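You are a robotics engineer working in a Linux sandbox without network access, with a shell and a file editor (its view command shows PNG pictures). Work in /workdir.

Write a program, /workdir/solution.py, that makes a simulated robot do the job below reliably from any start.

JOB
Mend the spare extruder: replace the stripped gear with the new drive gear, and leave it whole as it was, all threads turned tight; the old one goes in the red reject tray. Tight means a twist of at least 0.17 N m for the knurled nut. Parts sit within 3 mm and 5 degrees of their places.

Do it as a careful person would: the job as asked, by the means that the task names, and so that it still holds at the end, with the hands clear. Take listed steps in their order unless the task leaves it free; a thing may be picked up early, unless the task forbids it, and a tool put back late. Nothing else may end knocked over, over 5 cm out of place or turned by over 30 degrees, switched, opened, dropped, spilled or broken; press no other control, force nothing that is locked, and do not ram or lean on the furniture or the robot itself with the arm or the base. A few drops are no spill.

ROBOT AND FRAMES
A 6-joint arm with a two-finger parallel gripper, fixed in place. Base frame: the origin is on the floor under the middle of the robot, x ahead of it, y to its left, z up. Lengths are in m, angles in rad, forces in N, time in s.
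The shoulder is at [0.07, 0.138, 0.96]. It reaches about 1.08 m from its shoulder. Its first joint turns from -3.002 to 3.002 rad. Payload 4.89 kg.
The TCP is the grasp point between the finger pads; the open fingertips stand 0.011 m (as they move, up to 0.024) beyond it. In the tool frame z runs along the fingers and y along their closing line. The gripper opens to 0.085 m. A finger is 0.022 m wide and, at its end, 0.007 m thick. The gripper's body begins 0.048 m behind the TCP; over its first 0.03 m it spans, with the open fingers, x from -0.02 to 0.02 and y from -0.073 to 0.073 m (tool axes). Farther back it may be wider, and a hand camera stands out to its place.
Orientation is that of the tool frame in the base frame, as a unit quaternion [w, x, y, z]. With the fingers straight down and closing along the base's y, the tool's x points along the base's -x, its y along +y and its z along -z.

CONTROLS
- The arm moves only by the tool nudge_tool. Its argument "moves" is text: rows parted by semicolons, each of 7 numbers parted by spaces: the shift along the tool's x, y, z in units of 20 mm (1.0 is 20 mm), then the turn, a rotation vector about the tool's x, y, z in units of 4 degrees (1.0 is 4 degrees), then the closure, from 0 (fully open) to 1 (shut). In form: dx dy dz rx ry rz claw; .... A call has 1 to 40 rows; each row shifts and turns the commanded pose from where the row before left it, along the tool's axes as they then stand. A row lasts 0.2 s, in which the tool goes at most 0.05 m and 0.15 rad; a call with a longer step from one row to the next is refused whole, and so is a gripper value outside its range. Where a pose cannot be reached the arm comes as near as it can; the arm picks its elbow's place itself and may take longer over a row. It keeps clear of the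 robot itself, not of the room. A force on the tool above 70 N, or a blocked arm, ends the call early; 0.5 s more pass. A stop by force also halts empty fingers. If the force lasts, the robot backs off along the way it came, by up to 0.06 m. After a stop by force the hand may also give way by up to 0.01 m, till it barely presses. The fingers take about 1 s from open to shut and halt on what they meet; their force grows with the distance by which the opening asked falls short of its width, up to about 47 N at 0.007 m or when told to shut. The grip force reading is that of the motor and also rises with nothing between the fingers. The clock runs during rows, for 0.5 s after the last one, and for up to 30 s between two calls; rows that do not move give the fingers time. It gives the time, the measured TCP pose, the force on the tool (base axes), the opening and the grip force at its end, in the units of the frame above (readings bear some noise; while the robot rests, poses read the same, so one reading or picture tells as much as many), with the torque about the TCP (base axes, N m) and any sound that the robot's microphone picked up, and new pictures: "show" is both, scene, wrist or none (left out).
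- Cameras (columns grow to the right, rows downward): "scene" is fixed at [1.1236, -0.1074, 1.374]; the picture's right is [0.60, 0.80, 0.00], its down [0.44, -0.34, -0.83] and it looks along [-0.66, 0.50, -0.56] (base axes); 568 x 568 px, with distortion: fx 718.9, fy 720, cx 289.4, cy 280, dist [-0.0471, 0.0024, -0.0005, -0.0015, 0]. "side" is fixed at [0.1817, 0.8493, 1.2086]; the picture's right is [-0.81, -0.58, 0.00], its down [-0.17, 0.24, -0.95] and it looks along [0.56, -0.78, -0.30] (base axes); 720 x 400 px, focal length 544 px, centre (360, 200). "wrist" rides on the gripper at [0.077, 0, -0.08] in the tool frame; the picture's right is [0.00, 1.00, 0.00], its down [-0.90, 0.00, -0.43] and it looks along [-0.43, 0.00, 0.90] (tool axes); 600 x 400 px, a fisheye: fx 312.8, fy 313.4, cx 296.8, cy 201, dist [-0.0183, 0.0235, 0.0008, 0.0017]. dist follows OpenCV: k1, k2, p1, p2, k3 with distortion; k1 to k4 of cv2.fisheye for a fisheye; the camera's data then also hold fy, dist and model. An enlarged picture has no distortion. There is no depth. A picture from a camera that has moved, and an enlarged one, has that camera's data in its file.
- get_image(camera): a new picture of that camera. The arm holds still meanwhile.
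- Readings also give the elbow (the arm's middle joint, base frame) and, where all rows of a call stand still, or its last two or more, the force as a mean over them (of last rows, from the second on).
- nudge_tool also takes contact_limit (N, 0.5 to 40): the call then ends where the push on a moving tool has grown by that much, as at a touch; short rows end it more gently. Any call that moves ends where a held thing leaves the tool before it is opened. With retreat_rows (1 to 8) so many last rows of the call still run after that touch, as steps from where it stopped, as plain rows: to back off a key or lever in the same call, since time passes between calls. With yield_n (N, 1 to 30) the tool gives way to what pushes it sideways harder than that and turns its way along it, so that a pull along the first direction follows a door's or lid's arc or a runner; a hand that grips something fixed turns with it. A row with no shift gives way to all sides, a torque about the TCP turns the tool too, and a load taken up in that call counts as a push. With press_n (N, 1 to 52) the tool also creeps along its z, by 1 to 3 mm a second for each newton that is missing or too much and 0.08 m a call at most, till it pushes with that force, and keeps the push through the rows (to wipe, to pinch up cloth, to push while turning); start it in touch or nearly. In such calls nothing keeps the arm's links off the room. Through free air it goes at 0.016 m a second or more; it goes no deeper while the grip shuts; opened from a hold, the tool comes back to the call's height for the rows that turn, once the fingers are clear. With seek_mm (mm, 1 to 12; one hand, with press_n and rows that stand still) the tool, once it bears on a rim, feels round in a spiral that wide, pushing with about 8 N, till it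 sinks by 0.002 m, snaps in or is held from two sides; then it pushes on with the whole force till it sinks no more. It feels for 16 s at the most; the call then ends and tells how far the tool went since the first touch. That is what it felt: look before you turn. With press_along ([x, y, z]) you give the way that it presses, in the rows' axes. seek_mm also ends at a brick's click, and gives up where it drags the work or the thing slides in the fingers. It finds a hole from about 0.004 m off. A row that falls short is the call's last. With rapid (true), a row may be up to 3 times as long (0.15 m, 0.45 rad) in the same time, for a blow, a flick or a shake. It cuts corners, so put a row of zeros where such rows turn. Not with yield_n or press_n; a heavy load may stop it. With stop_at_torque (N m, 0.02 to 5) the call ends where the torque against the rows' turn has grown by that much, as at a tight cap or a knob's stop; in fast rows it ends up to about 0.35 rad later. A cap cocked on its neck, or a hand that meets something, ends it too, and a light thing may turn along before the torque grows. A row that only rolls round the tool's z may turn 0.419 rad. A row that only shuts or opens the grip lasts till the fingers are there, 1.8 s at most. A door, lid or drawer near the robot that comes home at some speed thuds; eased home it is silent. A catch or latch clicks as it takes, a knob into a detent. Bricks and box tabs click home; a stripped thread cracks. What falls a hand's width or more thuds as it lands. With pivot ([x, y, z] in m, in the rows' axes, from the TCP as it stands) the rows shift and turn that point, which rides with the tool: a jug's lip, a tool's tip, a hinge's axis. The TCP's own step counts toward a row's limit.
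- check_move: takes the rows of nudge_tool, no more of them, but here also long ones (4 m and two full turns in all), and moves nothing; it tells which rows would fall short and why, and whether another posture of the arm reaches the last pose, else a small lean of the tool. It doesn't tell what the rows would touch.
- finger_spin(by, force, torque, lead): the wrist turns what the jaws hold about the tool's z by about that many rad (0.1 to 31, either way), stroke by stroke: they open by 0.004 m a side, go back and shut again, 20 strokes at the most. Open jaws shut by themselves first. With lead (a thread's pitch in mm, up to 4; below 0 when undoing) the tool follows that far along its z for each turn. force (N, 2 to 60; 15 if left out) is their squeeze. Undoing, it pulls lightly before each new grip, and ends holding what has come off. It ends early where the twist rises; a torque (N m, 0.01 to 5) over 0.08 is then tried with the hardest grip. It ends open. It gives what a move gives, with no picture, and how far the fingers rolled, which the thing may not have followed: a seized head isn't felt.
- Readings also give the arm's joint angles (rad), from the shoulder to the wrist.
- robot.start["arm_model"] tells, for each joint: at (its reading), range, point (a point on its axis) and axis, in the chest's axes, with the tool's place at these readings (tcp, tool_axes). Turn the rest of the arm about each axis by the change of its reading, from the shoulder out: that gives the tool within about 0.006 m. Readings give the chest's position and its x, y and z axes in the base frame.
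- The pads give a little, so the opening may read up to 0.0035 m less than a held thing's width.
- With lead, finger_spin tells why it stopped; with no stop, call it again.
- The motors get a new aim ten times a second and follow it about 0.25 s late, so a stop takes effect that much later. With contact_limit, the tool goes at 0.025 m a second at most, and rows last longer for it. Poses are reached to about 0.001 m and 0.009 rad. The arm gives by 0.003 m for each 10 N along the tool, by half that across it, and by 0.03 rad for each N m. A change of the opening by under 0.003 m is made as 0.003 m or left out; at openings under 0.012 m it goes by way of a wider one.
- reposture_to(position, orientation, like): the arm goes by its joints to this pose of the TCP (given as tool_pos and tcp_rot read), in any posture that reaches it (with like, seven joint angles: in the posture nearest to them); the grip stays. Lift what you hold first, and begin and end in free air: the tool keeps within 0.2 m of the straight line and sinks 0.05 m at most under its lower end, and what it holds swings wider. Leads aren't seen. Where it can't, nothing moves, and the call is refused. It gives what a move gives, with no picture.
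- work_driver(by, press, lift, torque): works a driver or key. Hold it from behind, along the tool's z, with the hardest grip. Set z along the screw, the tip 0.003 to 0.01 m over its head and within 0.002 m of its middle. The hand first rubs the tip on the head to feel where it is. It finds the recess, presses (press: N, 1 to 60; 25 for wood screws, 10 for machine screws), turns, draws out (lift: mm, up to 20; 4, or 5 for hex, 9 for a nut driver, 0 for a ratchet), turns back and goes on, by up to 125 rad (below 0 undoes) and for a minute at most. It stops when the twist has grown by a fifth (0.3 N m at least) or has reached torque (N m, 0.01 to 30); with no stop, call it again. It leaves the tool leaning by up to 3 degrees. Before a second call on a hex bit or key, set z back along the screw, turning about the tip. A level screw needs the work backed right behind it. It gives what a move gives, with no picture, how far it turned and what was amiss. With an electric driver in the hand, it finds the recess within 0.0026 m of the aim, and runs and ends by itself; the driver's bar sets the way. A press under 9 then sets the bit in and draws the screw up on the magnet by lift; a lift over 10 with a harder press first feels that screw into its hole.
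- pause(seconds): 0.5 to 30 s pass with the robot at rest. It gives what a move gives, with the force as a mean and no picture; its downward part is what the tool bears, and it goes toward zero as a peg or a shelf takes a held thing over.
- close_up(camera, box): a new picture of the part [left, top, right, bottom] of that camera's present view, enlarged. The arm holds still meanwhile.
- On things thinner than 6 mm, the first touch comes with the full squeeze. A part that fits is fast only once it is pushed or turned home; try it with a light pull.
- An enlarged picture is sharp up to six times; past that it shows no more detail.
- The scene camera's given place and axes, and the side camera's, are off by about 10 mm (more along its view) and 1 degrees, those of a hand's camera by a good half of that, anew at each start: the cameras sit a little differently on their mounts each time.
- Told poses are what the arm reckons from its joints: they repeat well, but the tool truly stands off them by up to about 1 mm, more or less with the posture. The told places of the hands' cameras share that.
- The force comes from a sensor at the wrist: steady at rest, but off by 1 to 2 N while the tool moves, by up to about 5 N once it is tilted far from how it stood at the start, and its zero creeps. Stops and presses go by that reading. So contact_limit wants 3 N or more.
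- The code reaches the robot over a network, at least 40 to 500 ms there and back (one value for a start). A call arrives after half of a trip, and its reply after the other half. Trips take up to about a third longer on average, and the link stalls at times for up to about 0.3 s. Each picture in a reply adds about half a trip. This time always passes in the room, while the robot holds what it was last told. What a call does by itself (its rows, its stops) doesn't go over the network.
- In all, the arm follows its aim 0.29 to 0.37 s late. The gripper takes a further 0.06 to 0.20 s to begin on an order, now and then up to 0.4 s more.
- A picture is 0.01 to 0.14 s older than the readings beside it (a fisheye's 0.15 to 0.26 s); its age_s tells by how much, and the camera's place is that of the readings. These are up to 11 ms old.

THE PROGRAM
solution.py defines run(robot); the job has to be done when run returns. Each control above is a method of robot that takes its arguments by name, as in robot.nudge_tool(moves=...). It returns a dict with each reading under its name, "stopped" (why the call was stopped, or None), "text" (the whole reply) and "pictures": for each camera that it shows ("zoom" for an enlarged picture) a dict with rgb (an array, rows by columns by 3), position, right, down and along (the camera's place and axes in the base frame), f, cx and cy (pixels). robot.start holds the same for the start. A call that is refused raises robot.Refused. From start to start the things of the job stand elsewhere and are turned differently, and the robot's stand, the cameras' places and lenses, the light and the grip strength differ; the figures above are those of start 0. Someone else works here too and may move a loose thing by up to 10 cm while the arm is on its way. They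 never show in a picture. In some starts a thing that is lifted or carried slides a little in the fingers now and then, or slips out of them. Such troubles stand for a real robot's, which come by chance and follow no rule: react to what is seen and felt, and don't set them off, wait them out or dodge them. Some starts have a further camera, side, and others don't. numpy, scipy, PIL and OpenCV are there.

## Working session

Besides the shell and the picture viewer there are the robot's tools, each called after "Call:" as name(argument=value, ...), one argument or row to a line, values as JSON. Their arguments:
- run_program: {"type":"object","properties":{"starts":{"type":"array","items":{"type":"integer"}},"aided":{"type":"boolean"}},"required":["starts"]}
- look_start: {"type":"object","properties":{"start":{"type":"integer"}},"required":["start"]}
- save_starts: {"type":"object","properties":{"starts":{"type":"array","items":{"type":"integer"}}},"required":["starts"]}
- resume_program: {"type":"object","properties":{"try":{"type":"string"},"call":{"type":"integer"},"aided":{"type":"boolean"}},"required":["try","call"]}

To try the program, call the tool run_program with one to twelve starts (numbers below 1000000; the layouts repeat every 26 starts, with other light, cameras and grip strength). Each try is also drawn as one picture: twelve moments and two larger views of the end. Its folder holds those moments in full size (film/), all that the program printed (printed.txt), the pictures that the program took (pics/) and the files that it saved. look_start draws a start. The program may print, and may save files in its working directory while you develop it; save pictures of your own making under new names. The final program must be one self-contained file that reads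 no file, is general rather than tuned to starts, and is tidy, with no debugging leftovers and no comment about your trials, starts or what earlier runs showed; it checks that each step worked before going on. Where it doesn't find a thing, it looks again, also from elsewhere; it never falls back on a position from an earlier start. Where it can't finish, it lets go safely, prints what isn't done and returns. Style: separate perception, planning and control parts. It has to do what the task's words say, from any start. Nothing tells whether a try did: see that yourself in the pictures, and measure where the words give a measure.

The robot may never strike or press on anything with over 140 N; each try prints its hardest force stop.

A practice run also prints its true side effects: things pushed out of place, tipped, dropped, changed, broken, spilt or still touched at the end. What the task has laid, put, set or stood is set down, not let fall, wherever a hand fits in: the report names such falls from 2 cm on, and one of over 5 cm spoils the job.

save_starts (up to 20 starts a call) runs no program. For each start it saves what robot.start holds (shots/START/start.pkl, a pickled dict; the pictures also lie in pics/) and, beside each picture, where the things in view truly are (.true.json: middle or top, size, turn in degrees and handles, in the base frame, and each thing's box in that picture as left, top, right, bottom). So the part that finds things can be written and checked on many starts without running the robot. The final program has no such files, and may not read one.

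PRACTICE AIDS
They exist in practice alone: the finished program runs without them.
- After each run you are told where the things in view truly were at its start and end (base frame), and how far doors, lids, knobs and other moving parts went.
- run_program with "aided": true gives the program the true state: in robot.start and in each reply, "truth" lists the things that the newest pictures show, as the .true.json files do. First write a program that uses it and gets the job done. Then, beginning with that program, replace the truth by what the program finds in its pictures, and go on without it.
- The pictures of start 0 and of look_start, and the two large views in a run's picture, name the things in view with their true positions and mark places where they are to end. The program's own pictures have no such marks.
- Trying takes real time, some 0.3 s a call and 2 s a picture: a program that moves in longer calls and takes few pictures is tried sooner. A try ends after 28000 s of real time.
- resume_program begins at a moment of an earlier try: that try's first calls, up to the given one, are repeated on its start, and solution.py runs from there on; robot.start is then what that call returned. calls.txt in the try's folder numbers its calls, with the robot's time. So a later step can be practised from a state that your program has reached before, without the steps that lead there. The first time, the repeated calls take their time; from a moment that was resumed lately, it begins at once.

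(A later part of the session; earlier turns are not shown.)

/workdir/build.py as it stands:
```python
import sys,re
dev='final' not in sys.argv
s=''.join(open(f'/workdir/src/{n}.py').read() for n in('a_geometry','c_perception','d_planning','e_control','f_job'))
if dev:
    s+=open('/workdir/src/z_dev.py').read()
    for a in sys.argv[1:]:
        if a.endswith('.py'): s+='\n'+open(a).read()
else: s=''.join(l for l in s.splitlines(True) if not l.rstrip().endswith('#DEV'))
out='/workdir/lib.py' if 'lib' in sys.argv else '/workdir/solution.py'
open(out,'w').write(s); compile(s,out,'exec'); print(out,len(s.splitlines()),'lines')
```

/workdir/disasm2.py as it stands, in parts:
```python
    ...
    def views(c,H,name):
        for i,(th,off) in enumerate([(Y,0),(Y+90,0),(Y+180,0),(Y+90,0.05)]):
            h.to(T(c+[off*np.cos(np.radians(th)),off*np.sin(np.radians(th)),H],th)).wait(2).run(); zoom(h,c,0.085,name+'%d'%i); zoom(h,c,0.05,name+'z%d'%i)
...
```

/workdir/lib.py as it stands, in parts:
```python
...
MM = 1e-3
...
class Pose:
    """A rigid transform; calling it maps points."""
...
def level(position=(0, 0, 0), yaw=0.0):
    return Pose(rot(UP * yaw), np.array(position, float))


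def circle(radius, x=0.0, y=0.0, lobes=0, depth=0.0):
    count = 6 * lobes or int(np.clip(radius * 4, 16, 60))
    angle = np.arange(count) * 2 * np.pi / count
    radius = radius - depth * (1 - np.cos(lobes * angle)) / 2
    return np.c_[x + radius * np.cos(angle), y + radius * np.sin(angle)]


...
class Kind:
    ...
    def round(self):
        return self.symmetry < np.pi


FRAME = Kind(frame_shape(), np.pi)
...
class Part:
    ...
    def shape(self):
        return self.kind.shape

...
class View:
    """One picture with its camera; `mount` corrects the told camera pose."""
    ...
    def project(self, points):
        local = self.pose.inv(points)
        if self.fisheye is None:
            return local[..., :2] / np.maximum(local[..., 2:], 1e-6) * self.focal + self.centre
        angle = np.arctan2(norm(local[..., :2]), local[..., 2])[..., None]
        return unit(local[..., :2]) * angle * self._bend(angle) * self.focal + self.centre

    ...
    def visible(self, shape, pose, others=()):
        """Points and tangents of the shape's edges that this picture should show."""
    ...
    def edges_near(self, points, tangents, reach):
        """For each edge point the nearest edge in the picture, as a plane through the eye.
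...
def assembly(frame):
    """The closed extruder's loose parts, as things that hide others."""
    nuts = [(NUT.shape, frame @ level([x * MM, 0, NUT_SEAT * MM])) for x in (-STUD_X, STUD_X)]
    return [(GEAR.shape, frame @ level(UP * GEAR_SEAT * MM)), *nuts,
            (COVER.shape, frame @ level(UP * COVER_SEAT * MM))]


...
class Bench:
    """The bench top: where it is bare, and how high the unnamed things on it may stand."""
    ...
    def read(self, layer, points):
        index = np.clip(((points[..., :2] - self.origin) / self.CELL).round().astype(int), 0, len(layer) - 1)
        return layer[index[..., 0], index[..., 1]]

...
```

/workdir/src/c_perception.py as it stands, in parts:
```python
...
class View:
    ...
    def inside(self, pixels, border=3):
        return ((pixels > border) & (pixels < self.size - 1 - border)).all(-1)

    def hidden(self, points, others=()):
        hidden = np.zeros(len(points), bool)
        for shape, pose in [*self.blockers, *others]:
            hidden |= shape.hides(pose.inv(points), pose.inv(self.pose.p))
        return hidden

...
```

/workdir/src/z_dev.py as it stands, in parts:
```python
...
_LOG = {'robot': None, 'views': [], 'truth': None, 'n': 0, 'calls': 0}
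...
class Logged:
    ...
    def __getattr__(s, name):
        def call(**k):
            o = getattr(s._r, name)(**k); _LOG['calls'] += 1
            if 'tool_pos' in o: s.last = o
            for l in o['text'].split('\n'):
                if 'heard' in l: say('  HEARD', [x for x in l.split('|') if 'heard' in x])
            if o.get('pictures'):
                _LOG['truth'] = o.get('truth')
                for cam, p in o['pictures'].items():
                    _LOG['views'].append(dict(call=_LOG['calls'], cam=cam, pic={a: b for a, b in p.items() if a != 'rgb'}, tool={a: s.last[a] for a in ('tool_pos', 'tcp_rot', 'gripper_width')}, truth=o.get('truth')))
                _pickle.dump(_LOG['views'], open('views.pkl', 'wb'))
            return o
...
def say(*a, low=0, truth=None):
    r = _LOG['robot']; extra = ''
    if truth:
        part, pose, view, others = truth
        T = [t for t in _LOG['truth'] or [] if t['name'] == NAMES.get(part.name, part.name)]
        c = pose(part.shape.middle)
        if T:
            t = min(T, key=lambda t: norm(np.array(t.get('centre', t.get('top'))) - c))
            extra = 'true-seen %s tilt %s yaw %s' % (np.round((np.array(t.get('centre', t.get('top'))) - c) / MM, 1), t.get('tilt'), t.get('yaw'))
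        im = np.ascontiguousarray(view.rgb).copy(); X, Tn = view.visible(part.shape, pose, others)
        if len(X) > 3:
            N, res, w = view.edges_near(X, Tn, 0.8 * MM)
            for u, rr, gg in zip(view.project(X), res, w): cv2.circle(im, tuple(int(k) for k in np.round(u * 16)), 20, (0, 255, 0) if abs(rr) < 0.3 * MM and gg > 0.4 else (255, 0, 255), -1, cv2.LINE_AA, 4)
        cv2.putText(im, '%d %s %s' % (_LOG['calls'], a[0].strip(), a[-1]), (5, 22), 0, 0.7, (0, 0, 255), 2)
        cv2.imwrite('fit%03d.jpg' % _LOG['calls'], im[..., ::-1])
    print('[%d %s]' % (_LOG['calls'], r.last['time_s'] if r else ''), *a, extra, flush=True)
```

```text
truly, at the end (base frame, m): spare extruder middle [0.847, 0.166, 0.868], turned -40.0 degrees; motor pinion middle [0.822, 0.192, 0.889], turned -22.0 degrees; new drive gear middle [0.797, 0.322, 0.839], turned 128.0 degrees; gear cover middle [0.849, 0.168, 0.91], turned -40.0 degrees; knurled nut middle [0.803, 0.207, 0.916], turned -40.0 degrees; knurled nut middle [0.895, 0.13, 0.916], turned -40.0 degrees; stripped gear middle [0.849, 0.168, 0.89], turned -40.0 degrees; red reject tray top [0.605, 0.286, 0.824], turned -45.0 degrees; spray bottle trigger middle [0.702, 0.56, 1.0], turned to -0.0 degrees (shut 0.0, open 20.0); parts board middle [0.792, 0.364, 0.829], turned -39.0 degrees; dryer plug middle [0.886, 0.469, 0.867], turned -45.0 degrees; printer plug middle [0.967, 0.387, 0.867], turned -45.0 degrees; alcohol spray bottle middle [0.728, 0.544, 0.932], turned -31.0 degrees; lamp plug middle [1.049, 0.306, 0.867], turned -45.0 degrees; red reject tray middle [0.605, 0.286, 0.832], turned -45.0 degrees; failed print middle [0.905, 0.651, 1.11], turned 111.0 degrees
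truly, parts that move: lamp head turns from 0 (shut) to 60 (open) degrees: -0 at the start, -0 to -0 on the way, -0 at the end; lamp neck turns from 0 (shut) to 50 (open) degrees: -0.1 at the start, -0.1 to -0.1 on the way, -0.1 at the end; spray bottle trigger turns from 0 (shut) to 20 (open) degrees: -0 at the start, -0 to -0 on the way, -0 at the end
39.57 [ 0.26 -0.01  0.47] [-6.3  -2.79 -1.34] [0.63, 0.69, 0.67, 0.71] 
[27 46.7]     run 1  46.7 [0.8483, 0.1717, 0.9781] e [0.5 0.5 0. ] yaw 127.7 F [-0.2, -0.2, -0.1] Tz 0.0 w 0.0 31.3  
[28 48.6]     run 5  48.6 [0.8024, 0.2076, 0.9524] e [-0.9  0.3 -0.7] yaw 127.7 F [0.1, -0.5, -0.4] Tz 0.01 w 0.0 31.7  
[29 50.0]     run 3  50.0 [0.8041, 0.2069, 0.9538] e [ 0.8 -0.4  0.7] yaw 127.7 F [0.1, -0.4, 0.1] Tz 0.0 w 0.0 31.4  
[30 52.2]     run 22 {'contact_limit': 4} 52.2 [0.804, 0.2069, 0.9472] e [ 0.7 -0.4 26.1] yaw 127.7 F [0.8, -0.2, 0.4] Tz 0.01 w 0.0 31.6 stopped in row 8: the force on the tool changed by as much as was asked; the commanded pose now lies on the row's line, as far along as the tool got 
[31 53.2]     run 1  53.2 [0.8037, 0.2069, 0.9676] e [ 0.4 -0.4  0.4] yaw 127.7 F [0.2, -0.4, 0.1] Tz 0.01 w 0.0 31.8  
[31 53.2]   touched 10.07 [0.849  0.1684 0.82  ] 139.55 [ 0.24 -0.    0.49] [ -6.33   1.43 -10.43] 
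[31 53.2] == find the reject tray 
[32 55.5]     run 1  55.5 [0.8037, 0.2069, 0.9674] e [ 0.4 -0.4  0.2] yaw 127.7 F [0.0, -0.5, -0.1] Tz 0.01 w 0.0847 0.1  
[33 59.0]     run 13  59.0 [0.6025, 0.2861, 0.9136] e [ 0.3  0.7 -0.9] yaw 147.5 F [0.0, -0.1, 0.0] Tz 0.01 w 0.0847 0.1  
[34 60.4]     run 3  60.4 [0.6016, 0.2846, 0.9138] e [-0.6 -0.8 -0.7] yaw 148.0 F [-0.2, -0.1, 0.1] Tz 0.0 w 0.0847 0.1  
[36 69.2]     run 37  69.2 [0.6014, 0.2847, 0.9141] e [-0.8 -0.7 -0.4] yaw -32.4 F [0.1, 0.2, 0.3] Tz 0.0 w 0.0847 0.1  
[37 70.6]     run 3  70.6 [0.6025, 0.2852, 0.9141] e [ 0.3 -0.2 -0.4] yaw -32.4 F [0.2, -0.3, 0.4] Tz 0.0 w 0.0847 0.0  
[38 70.6]   find reject tray [0.602 0.285 0.832] [0.605  0.2861 0.8208] tilt 1.1 0.56 true-seen [ 0.1 -0.3 -0.5] tilt 0 yaw -45.0
[38 70.6] == find the new drive gear 
[39 73.9]     run 9  73.9 [0.7979, 0.3254, 0.8927] e [0.1 0.3 0.6] yaw -32.4 F [0.0, -0.4, -0.1] Tz 0.0 w 0.0847 0.0  
[40 75.3]     run 3  75.3 [0.7979, 0.3255, 0.8928] e [0.1 0.4 0.7] yaw -32.4 F [0.0, -0.5, -0.1] Tz 0.0 w 0.0847 0.1  
[42 78.4]     run 10  78.4 [0.798, 0.3246, 0.8916] e [ 0.2 -0.5 -0.5] yaw -92.3 F [0.1, 0.0, -0.2] Tz 0.0 w 0.0847 0.1  
[43 78.4]   find new drive gear [0.798 0.325 0.83 ] [0.7971 0.3213 0.8286] tilt 0.2 0.64 true-seen [-0.   0.7  0.1] tilt 0 yaw 128.0
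[43 78.4] == dump 
[43 78.4] slide would be None 
[43 78.4] gear grasp 0.018000000000000002 0.00 lean 0 yaw 0 
[44 83.9]     run 17  83.9 [0.7981, 0.325, 1.1004] e [ 0.3 -0.1  0.4] yaw 14.3 F [0.4, 0.4, -0.1] Tz -0.01 w 0.0847 0.1  
The extruder is mended.

start 12: the program ran to its end; ended at 78 s after 43 calls; force stops 0; side effects: none; picture: runs/023_start12/film.png
truly, at the start (base frame, m): spare extruder middle [0.917, 0.148, 0.868], turned -43.0 degrees; motor pinion middle [0.893, 0.175, 0.889], turned -25.0 degrees; new drive gear middle [0.834, 0.281, 0.83], turned 18.0 degrees; gear cover middle [0.92, 0.151, 0.91], turned -43.0 degrees; knurled nut middle [0.876, 0.191, 0.916], turned -43.0 degrees; knurled nut middle [0.964, 0.11, 0.916], turned -43.0 degrees; stripped gear middle [0.92, 0.151, 0.89], turned -43.0 degrees; red reject tray top [0.675, 0.357, 0.824], turned -45.0 degrees; red reject tray middle [0.675, 0.357, 0.832], turned -45.0 degrees
truly, at the end (base frame, m): spare extruder middle [0.917, 0.148, 0.868], turned -43.0 degrees; motor pinion middle [0.893, 0.175, 0.889], turned -25.0 degrees; new drive gear middle [0.834, 0.281, 0.83], turned 18.0 degrees; gear cover middle [0.92, 0.151, 0.91], turned -43.0 degrees; knurled nut middle [0.876, 0.191, 0.916], turned -43.0 degrees; knurled nut middle [0.964, 0.11, 0.916], turned -43.0 degrees; stripped gear middle [0.92, 0.151, 0.89], turned -43.0 degrees; red reject tray top [0.675, 0.357, 0.824], turned -45.0 degrees; red reject tray middle [0.675, 0.357, 0.832], turned -45.0 degrees; parts board middle [0.774, 0.456, 0.829], turned -45.0 degrees; printer plug middle [1.038, 0.458, 0.867], turned -45.0 degrees; dryer plug middle [0.957, 0.54, 0.867], turned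 -45.0 degrees; lamp plug middle [1.119, 0.377, 0.867], turned -45.0 degrees; spray bottle trigger middle [0.773, 0.631, 1.0], turned to -0.0 degrees (shut 0.0, open 20.0); alcohol spray bottle middle [0.799, 0.615, 0.932], turned -31.0 degrees; lamp head middle [1.205, 0.13, 0.977], turned to -0.0 degrees (shut 0.0, open 60.0)
truly, parts that move: lamp head turns from 0 (shut) to 60 (open) degrees: -0 at the start, -0 to -0 on the way, -0 at the end; spray bottle trigger turns from 0 (shut) to 20 (open) degrees: -0 at the start, -0 to -0 on the way, -0 at the end
8, 0.0] Tz -0.01 w 0.0852 0.0  
[26 42.3]   calibrated [0.9198 0.1504 0.8168] 137.20 [-0.14 -0.22  0.39] [0.37 1.28 0.61] [0.68, 0.73, 0.73, 0.76] 
[27 45.1]     run 1  45.1 [0.9199, 0.1525, 0.9678] e [ 0.2 -0.3 -0.4] yaw 126.1 F [0.3, 0.7, 0.2] Tz 0.0 w 0.0 32.3  
[28 46.6]     run 4  46.6 [0.875, 0.1913, 0.9603] e [-0.8  0.1  0.3] yaw 126.1 F [0.7, 0.2, 0.1] Tz 0.0 w 0.0 32.6  
[29 48.0]     run 3  48.0 [0.8762, 0.191, 0.9593] e [ 0.4 -0.2 -0.7] yaw 126.6 F [0.1, -0.2, 0.3] Tz 0.0 w 0.0 32.6  
[30 50.9]     run 22 {'contact_limit': 4} 50.9 [0.8761, 0.1912, 0.9474] e [ 0.3  0.  19.4] yaw 126.6 F [0.2, 0.2, 1.4] Tz 0.01 w 0.0 33.2 stopped in row 12: the force on the tool changed by as much as was asked; the commanded pose now lies on the row's line, as far along as the tool got 
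[31 51.9]     run 1  51.9 [0.8758, 0.1912, 0.967] e [ 0.   0.  -0.4] yaw 126.6 F [0.0, 0.6, -0.6] Tz -0.02 w 0.0 33.0  
[31 51.9]   touched 3.35 [0.9198 0.1504 0.8202] 137.19 [-0.14 -0.22  0.4 ] [ 0.38  2.73 -2.42] 
[31 51.9] == find the reject tray 
[32 54.1]     run 1  54.1 [0.8758, 0.1913, 0.9669] e [ 0.   0.1 -0.5] yaw 126.6 F [-0.3, 0.6, -0.6] Tz -0.01 w 0.0852 0.1  
[33 57.0]     run 11  57.0 [0.6728, 0.3582, 0.9645] e [ 0.6  0.1 -0.2] yaw 126.3 F [0.4, -0.2, 0.2] Tz 0.01 w 0.0852 0.1  
[35 64.0]     run 30  64.0 [0.6728, 0.3591, 0.9645] e [ 0.6  1.  -0.2] yaw -13.9 F [0.1, -0.2, 0.2] Tz 0.01 w 0.0852 0.0  
[36 65.4]     run 3  65.4 [0.6722, 0.3579, 0.9645] e [-0.  -0.2 -0.2] yaw -13.9 F [0.0, 0.4, -0.3] Tz 0.0 w 0.0852 0.0  
[37 65.4]   find reject tray [0.672 0.358 0.832] [0.6751 0.357  0.8201] tilt 0.4 0.71 true-seen [-0.1 -0.   0.1] tilt 0 yaw -45.0
[37 65.4] == find the new drive gear 
[38 68.6]     run 9  68.6 [0.8329, 0.2748, 0.8924] e [ 0.1 -0.5  0.1] yaw -13.9 F [0.2, 0.6, 0.8] Tz 0.01 w 0.0852 0.1  
[40 71.5]     run 10  71.5 [0.8327, 0.2755, 0.8929] e [-0.1  0.2  0.6] yaw -73.5 F [0.5, 0.6, 0.1] Tz 0.01 w 0.0852 0.1  
[41 72.8]     run 3  72.8 [0.8326, 0.2757, 0.8922] e [-0.2  0.4 -0.1] yaw -74.0 F [0.7, 0.2, 0.5] Tz 0.01 w 0.0852 0.0  
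[42 72.8]   find new drive gear [0.833 0.275 0.83 ] [0.8336 0.2806 0.8203] tilt 0.1 0.64 true-seen [ 0.4  0.4 -0.6] tilt 0 yaw 18.0
[42 72.8] == dump 
[42 72.8] slide would be [-3.49999671e-02  4.79907306e-05  0.00000000e+00] 
[42 72.8] gear grasp 0.018000000000000002 0.00 lean 0 yaw -0 
[43 77.5]     run 13  77.5 [0.8332, 0.2749, 1.1002] e [ 0.4 -0.4  0. ] yaw 10.4 F [0.4, 0.6, -0.4] Tz -0.01 w 0.0852 0.1  
The extruder is mended.
```

```bash
cd /workdir && grep -h calibrated runs/023_start*/printed.txt && python3 - <<'EOF'
import re
s=open('src/z_dev.py').read()
s=s.replace("""    print('[%d %s]' % (_LOG['calls'], r.last['time_s'] if r else ''), *a, extra, flush=True)""","""    with open('log.txt', 'a') as f: _print('[%d %s]' % (_LOG['calls'], r.last['time_s'] if r else ''), *a, extra, file=f)
import builtins as _b
_print = _b.print
def print(*a):
    _print('[%d]' % _LOG['calls'], *[str(x)[:110] for x in a], flush=True); say('PRINT', *a)""")
open('src/z_dev.py','w').write(s)
EOF
cat > off.py <<'EOF'
"""offline helpers"""
import pickle, glob, sys, time, os
import lib
from lib import *
lib.say = lambda *a, **k: None
import builtins; print = builtins.print
def toolpose(t):
    w,x,y,z=t['tcp_rot']; return Pose(Rotation.from_quat([x,y,z,w]).as_matrix(), np.array(t['tool_pos']))
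def load(run, mount=None):
    """call number -> View"""
    V=pickle.load(open(f'{run}/views.pkl','rb')); files=sorted(f for f in glob.glob(f'{run}/pics/*.png') if not os.path.basename(f).startswith('000'))
    assert len(files)==len(V),(len(files),len(V))
    class D(dict):
        def __missing__(s,k):
            i=[v['call'] for v in V].index(k); v=V[i]
            pic=dict(v['pic'],rgb=np.ascontiguousarray(cv2.imread(files[i])[...,::-1]))
            s[k]=View(pic,mount or level(),toolpose(v['tool']),v['tool']['gripper_width']); s[k].truth=v['truth']; return s[k]
    d=D(); d.calls=[v['call'] for v in V]; d.cams=[v['cam'] for v in V]; return d
def state(run):
    st=pickle.load(open(f'{run}/state.pkl','rb')); b=Bench.__new__(Bench); b.__dict__=st['bench']
    return Pose(*st['mount']), {k:Pose(*v) for k,v in st['poses'].items()}, b
def overlay(view,shape,pose,others=(),text=''):
    im=np.ascontiguousarray(view.rgb).copy(); X,Tn=view.visible(shape,pose,others)
    if len(X)>3:
        N,res,w=view.edges_near(X,Tn,0.8*MM)
        for u,rr,gg in zip(view.project(X),res,w): cv2.circle(im,tuple(int(k) for k in np.round(u*16)),20,(0,255,0) if abs(rr)<0.3*MM and gg>0.4 else (255,0,255),-1,cv2.LINE_AA,4)
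    cv2.putText(im,text,(5,22),0,0.7,(0,0,255),2); return im
def sheet(ims,cols,h,out='v/m.png'):
    ims=[cv2.resize(i,(int(i.shape[1]*h/i.shape[0]),h),interpolation=cv2.INTER_AREA) for i in ims]; w=max(i.shape[1] for i in ims)
    rows=(len(ims)+cols-1)//cols; S=np.zeros((rows*h,cols*w,3),np.uint8)
    for k,i in enumerate(ims): S[k//cols*h:k//cols*h+h,k%cols*w:k%cols*w+i.shape[1]]=i
    cv2.imwrite(out,S[...,::-1])
def truth(view,name):
    return [t for t in view.truth if t['name']==name]
EOF
python3 build.py lib; ls runs/023_start3/pics | head -20; cat > t1.py <<'EOF'
from off import *
ims=[]
for s in (3,4):
    run=f'runs/023_start{s}'; mount,poses,b=state(run); V=load(run,mount)
    z=[c for c,k in zip(V.calls,V.cams) if k=='zoom'][:4]
    for c in z: ims.append(overlay(V[c],FRAME.shape,poses['extruder'],assembly(poses['extruder']),str(c)))
sheet(ims,4,400)
EOF
python3 t1.py
```

```text
[25 40.5]   calibrated [0.7749 0.2532 0.8179] 70.05 [ 0.87 -0.19  0.23] [-1.73 -8.41 -4.02] [0.69, 0.68, 0.68, 0.68] 
[29 44.5]   calibrated [0.7957 0.2556 0.8108] 15.77 [ 0.57  0.96 -0.92] [-3.43 -4.16 -1.98] [0.68, 0.7, 0.69, 0.68] 
[24 39.4]   calibrated [0.873  0.3017 0.8188] 134.67 [ 0.09 -0.52 -0.99] [ 3.16 -1.63 -0.79] [0.68, 0.68, 0.66, 0.7] 
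[26 43.8]   calibrated [0.849  0.1684 0.8099] 139.57 [ 0.26 -0.01  0.47] [-6.3  -2.79 -1.34] [0.63, 0.69, 0.67, 0.71] 
[26 42.3]   calibrated [0.9198 0.1504 0.8168] 137.20 [-0.14 -0.22  0.39] [0.37 1.28 0.61] [0.68, 0.73, 0.73, 0.76] 
[28 41.9]   calibrated [0.8337 0.1935 0.8126] 128.22 [ 0.32  0.32 -0.08] [ 7.03 -2.02 -0.96] [0.69, 0.68, 0.71, 0.66] 
[28 47.3]   calibrated [0.8778 0.176  0.8298] 128.59 [-0.24 -0.22 -0.15] [0.42 8.   3.81] [0.54, 0.51, 0.5, 0.49] 
[25 39.9]   calibrated [0.7829 0.3095 0.8194] 146.88 [ 0.32  0.18 -0.82] [3.3  3.56 1.69] [0.51, 0.47, 0.44, 0.52] 
[26 42.3]   calibrated [0.7638 0.1984 0.8211] 159.92 [0.11 0.   0.13] [-0.51 -1.63 -0.78] [0.67, 0.73, 0.69, 0.69] 
[25 41.3]   calibrated [0.7408 0.4059 0.8178] 142.51 [-0.5   0.4  -0.09] [-1.61 -0.61 -0.29] [0.67, 0.72, 0.75, 0.73] 
[29 48.6]   calibrated [0.9259 0.1005 0.8218] 164.72 [-0.1  -0.26 -0.25] [-2.09  3.98  1.9 ] [0.66, 0.67, 0.67, 0.67] 
[27 45.2]   calibrated [0.8465 0.2686 0.8179] 118.08 [-0.24 -0.57  0.62] [-1.22 -1.5  -0.71] [0.59, 0.63, 0.69, 0.63] 
/workdir/lib.py 1896 lines
000_scene.json
000_scene.png
000_side.json
000_side.png
000_wrist.json
000_wrist.png
004_wrist.json
004_wrist.png
007_wrist.json
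007_wrist.png
011_wrist.json
011_wrist.png
015_wrist.json
015_wrist.png
019_wrist.json
019_wrist.png
021_wrist.json
021_wrist.png
025_zoom.json
025_zoom.png
```

View /workdir/v/m.png

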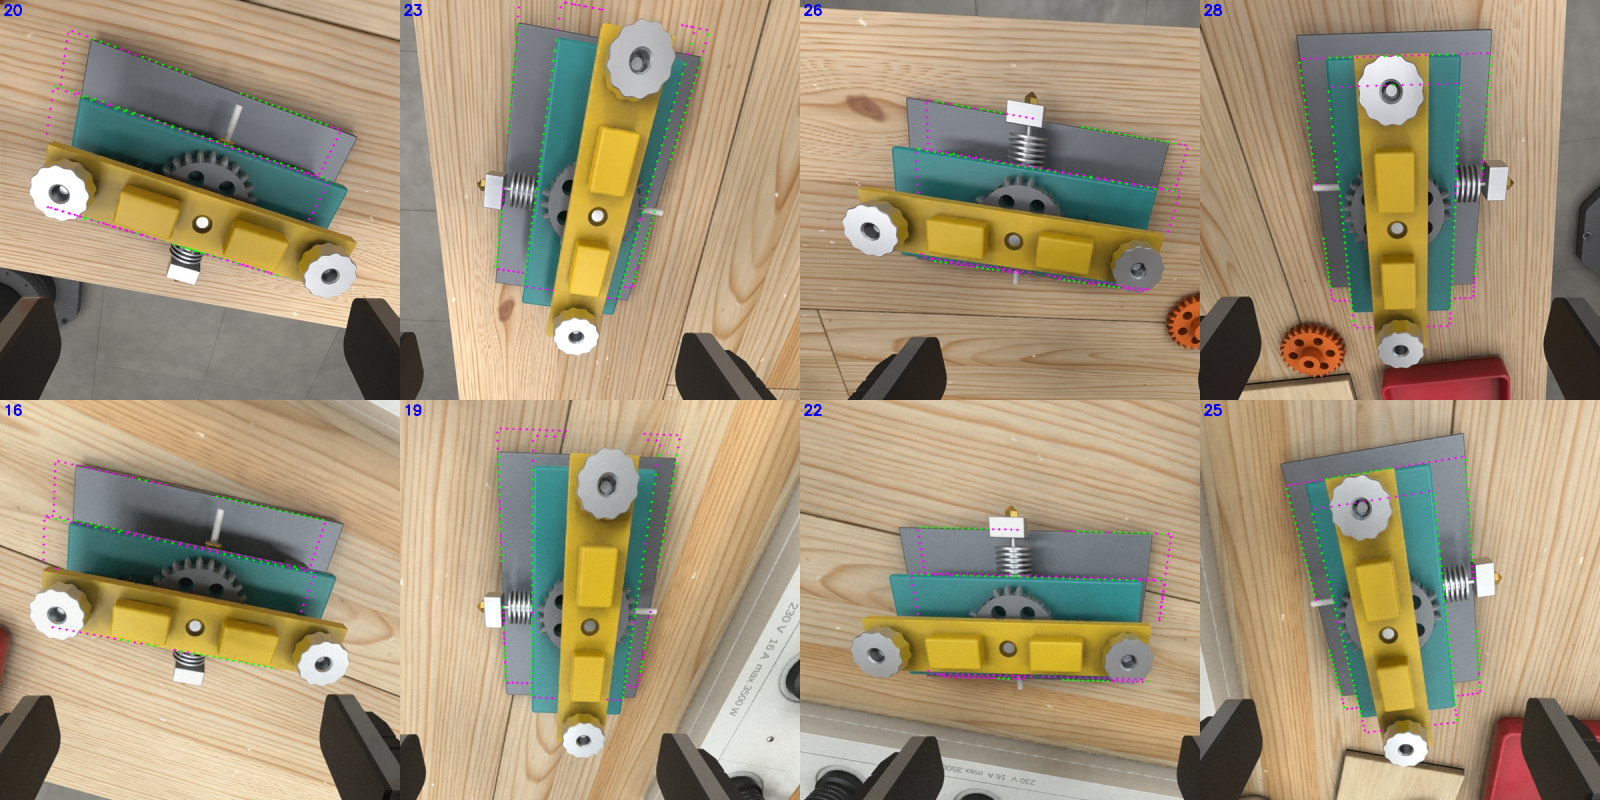

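```bash
cd /workdir && cat > t1.py <<'EOF'
from off import *
ims=[]
for s in (0,1,2,3,4,5,6,7,8,10,11,12):
    run=f'runs/023_start{s}'; f=sorted(glob.glob(run+'/fit*.jpg'))[-1]; ims.append(cv2.imread(f)[...,::-1])
sheet(ims,4,380)
def ortho(V,c,b):
    v=V[c]; px=v.project(np.dstack([b.cells,np.full(b.bare.shape,b.z)])).astype(np.float32)
    return cv2.remap(v.rgb,px,None,cv2.INTER_LINEAR), v.inside(px)
ims=[]
for s in (0,1,2,3,4,5,6,7,8,10,11,12):
    run=f'runs/023_start{s}'; mount,poses,b=state(run); V=load(run,mount)
    w=[c for c,k in zip(V.calls,V.cams) if k=='wrist'][:6]
    O=[ortho(V,c,b) for c in w]; A=np.array([np.where(m[...,None],o,np.nan) for o,m in O])
    import warnings; warnings.simplefilter('ignore')
    im=np.nan_to_num(np.nanmedian(A,0)).astype(np.uint8)
    im=cv2.resize(im,None,fx=2,fy=2); 
    bare=cv2.resize(b.bare.astype(np.uint8),None,fx=2,fy=2,interpolation=0)
    cs=cv2.findContours(bare,cv2.RETR_LIST,cv2.CHAIN_APPROX_NONE)[0]; cv2.drawContours(im,cs,-1,(0,255,0),1)
    h=cv2.resize(b.heights,None,fx=2,fy=2,interpolation=0)
    for lev,col in((0.03,(0,0,255)),(0.1,(255,0,255))):
        cs=cv2.findContours((h>lev).astype(np.uint8),cv2.RETR_LIST,cv2.CHAIN_APPROX_NONE)[0]; cv2.drawContours(im,cs,-1,col,1)
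    im=np.ascontiguousarray(im[::-1,::-1]); cv2.putText(im,str(s),(5,22),0,0.7,(255,255,0),2); ims.append(im)
sheet(ims,4,440,'v/m2.png')
EOF
python3 t1.py
```

```text
(no output)
```

View /workdir/v/m.png

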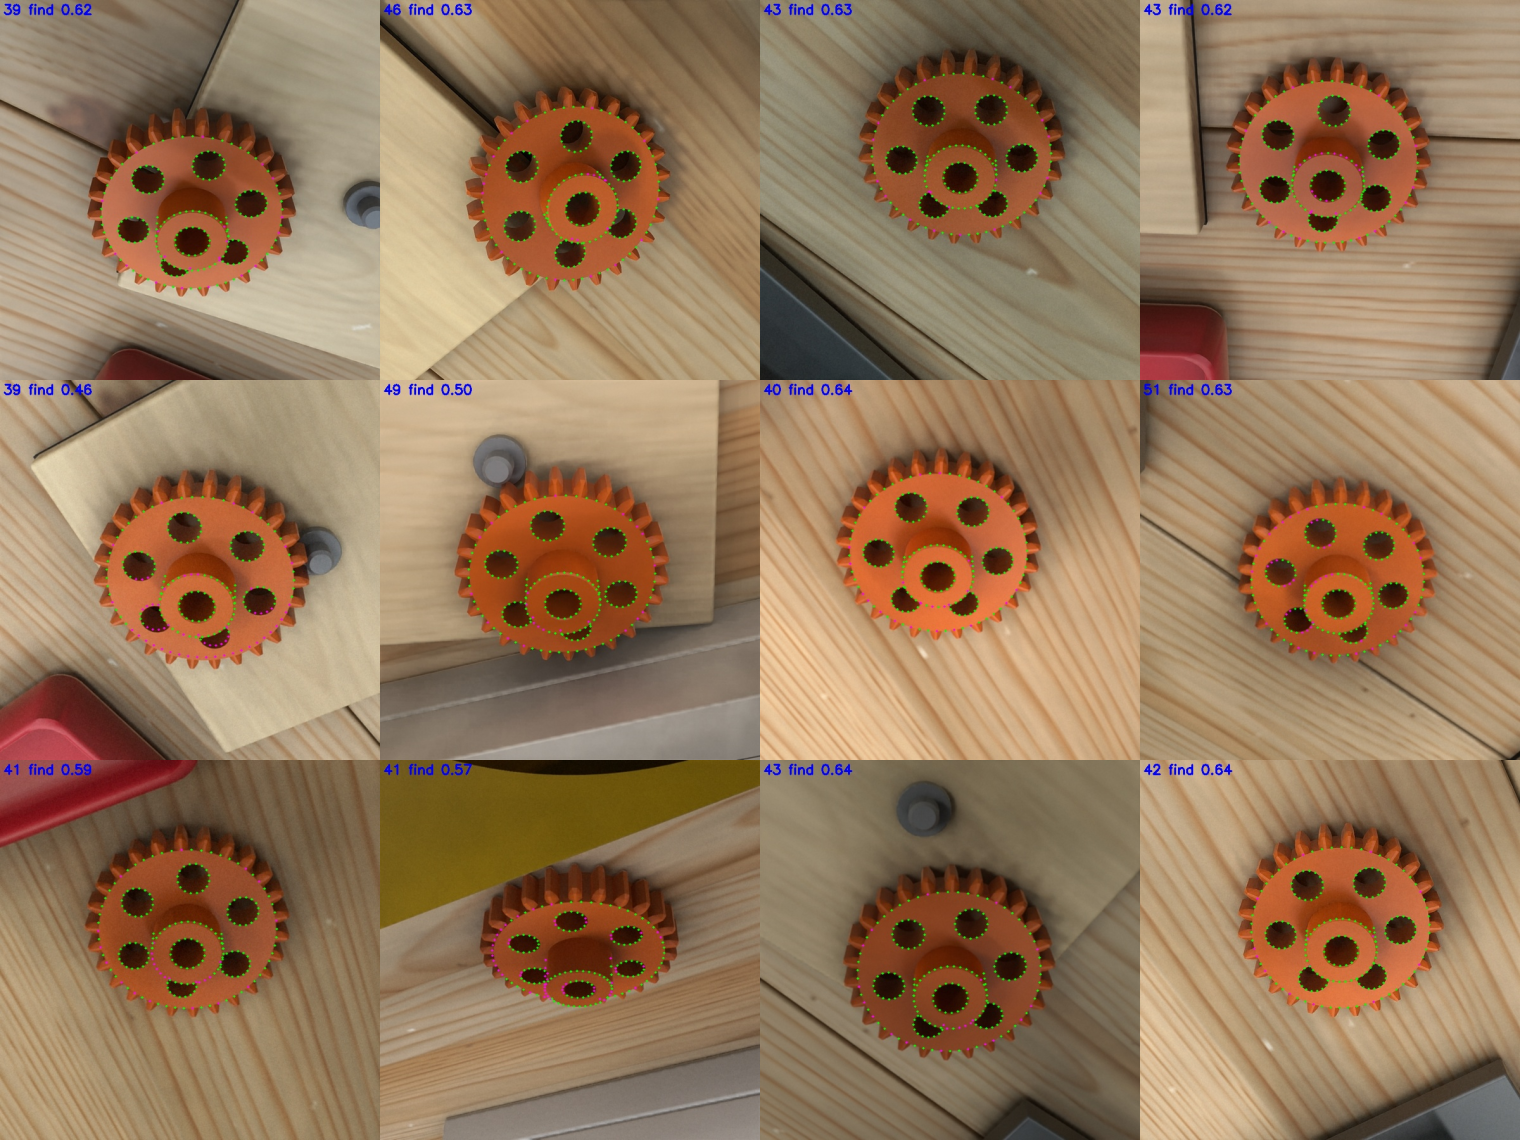

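View /workdir/v/m2.png

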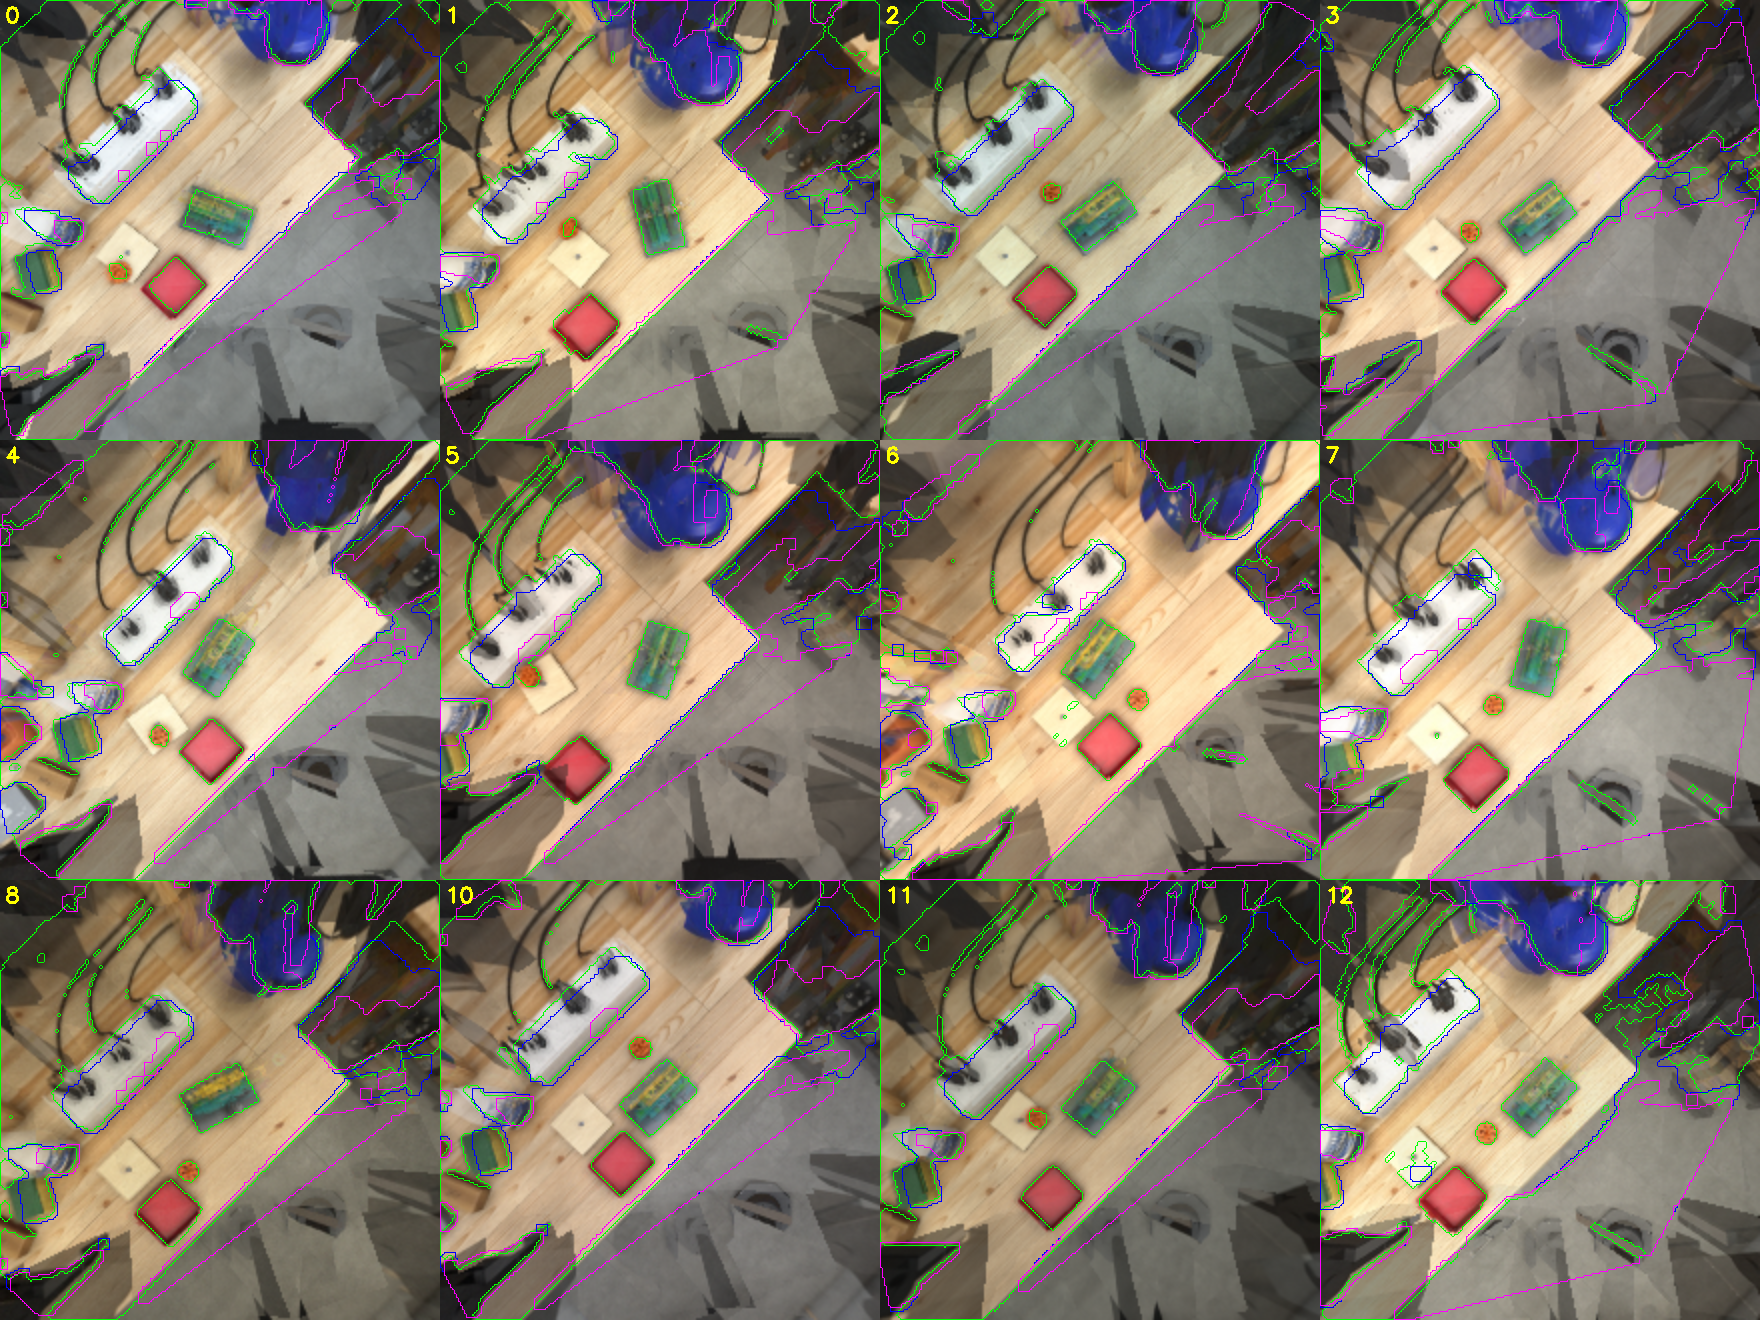

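```bash
cd /workdir && cat > t1.py <<'EOF'
from off import *
import warnings; warnings.simplefilter('ignore')
def ortho(v,b,img):
    pts=np.dstack([b.cells,np.full(b.bare.shape,b.z)])
    px=v.project(pts).astype(np.float32)
    ok=v.inside(px)&~v.hidden(pts.reshape(-1,3)).reshape(b.bare.shape)
    return np.where(ok[...,None],cv2.remap(img,px,None,cv2.INTER_LINEAR),np.nan)
ims=[]
for s in (0,1,2,3,4,5,6,7,8,10,11,12):
    run=f'runs/023_start{s}'; mount,poses,b=state(run); V=load(run,mount)
    w=[c for c,k in zip(V.calls,V.cams) if k=='wrist'][:6]
    lab=np.nan_to_num(np.nanmedian([ortho(V[c],b,V[c].lab) for c in w],0))
    hue=np.degrees(np.arctan2(lab[...,2],lab[...,1]))
    hue=cv2.medianBlur(hue.astype(np.float32),5)
    ref=np.median(hue[60:160,60:160][b.bare[60:160,60:160]])
    a=np.clip(128+(hue-ref)*6,0,255).astype(np.uint8)*b.bare
    im=np.dstack([a]*3)[40:190,40:190]
    im=np.ascontiguousarray(cv2.resize(im,None,fx=2,fy=2)[::-1,::-1]); cv2.putText(im,'%d %.0f'%(s,ref),(5,22),0,0.7,(255,255,0),2); ims.append(im)
sheet(ims,6,300,'v/m2.png')
EOF
python3 t1.py
```

```text
(no output)
```

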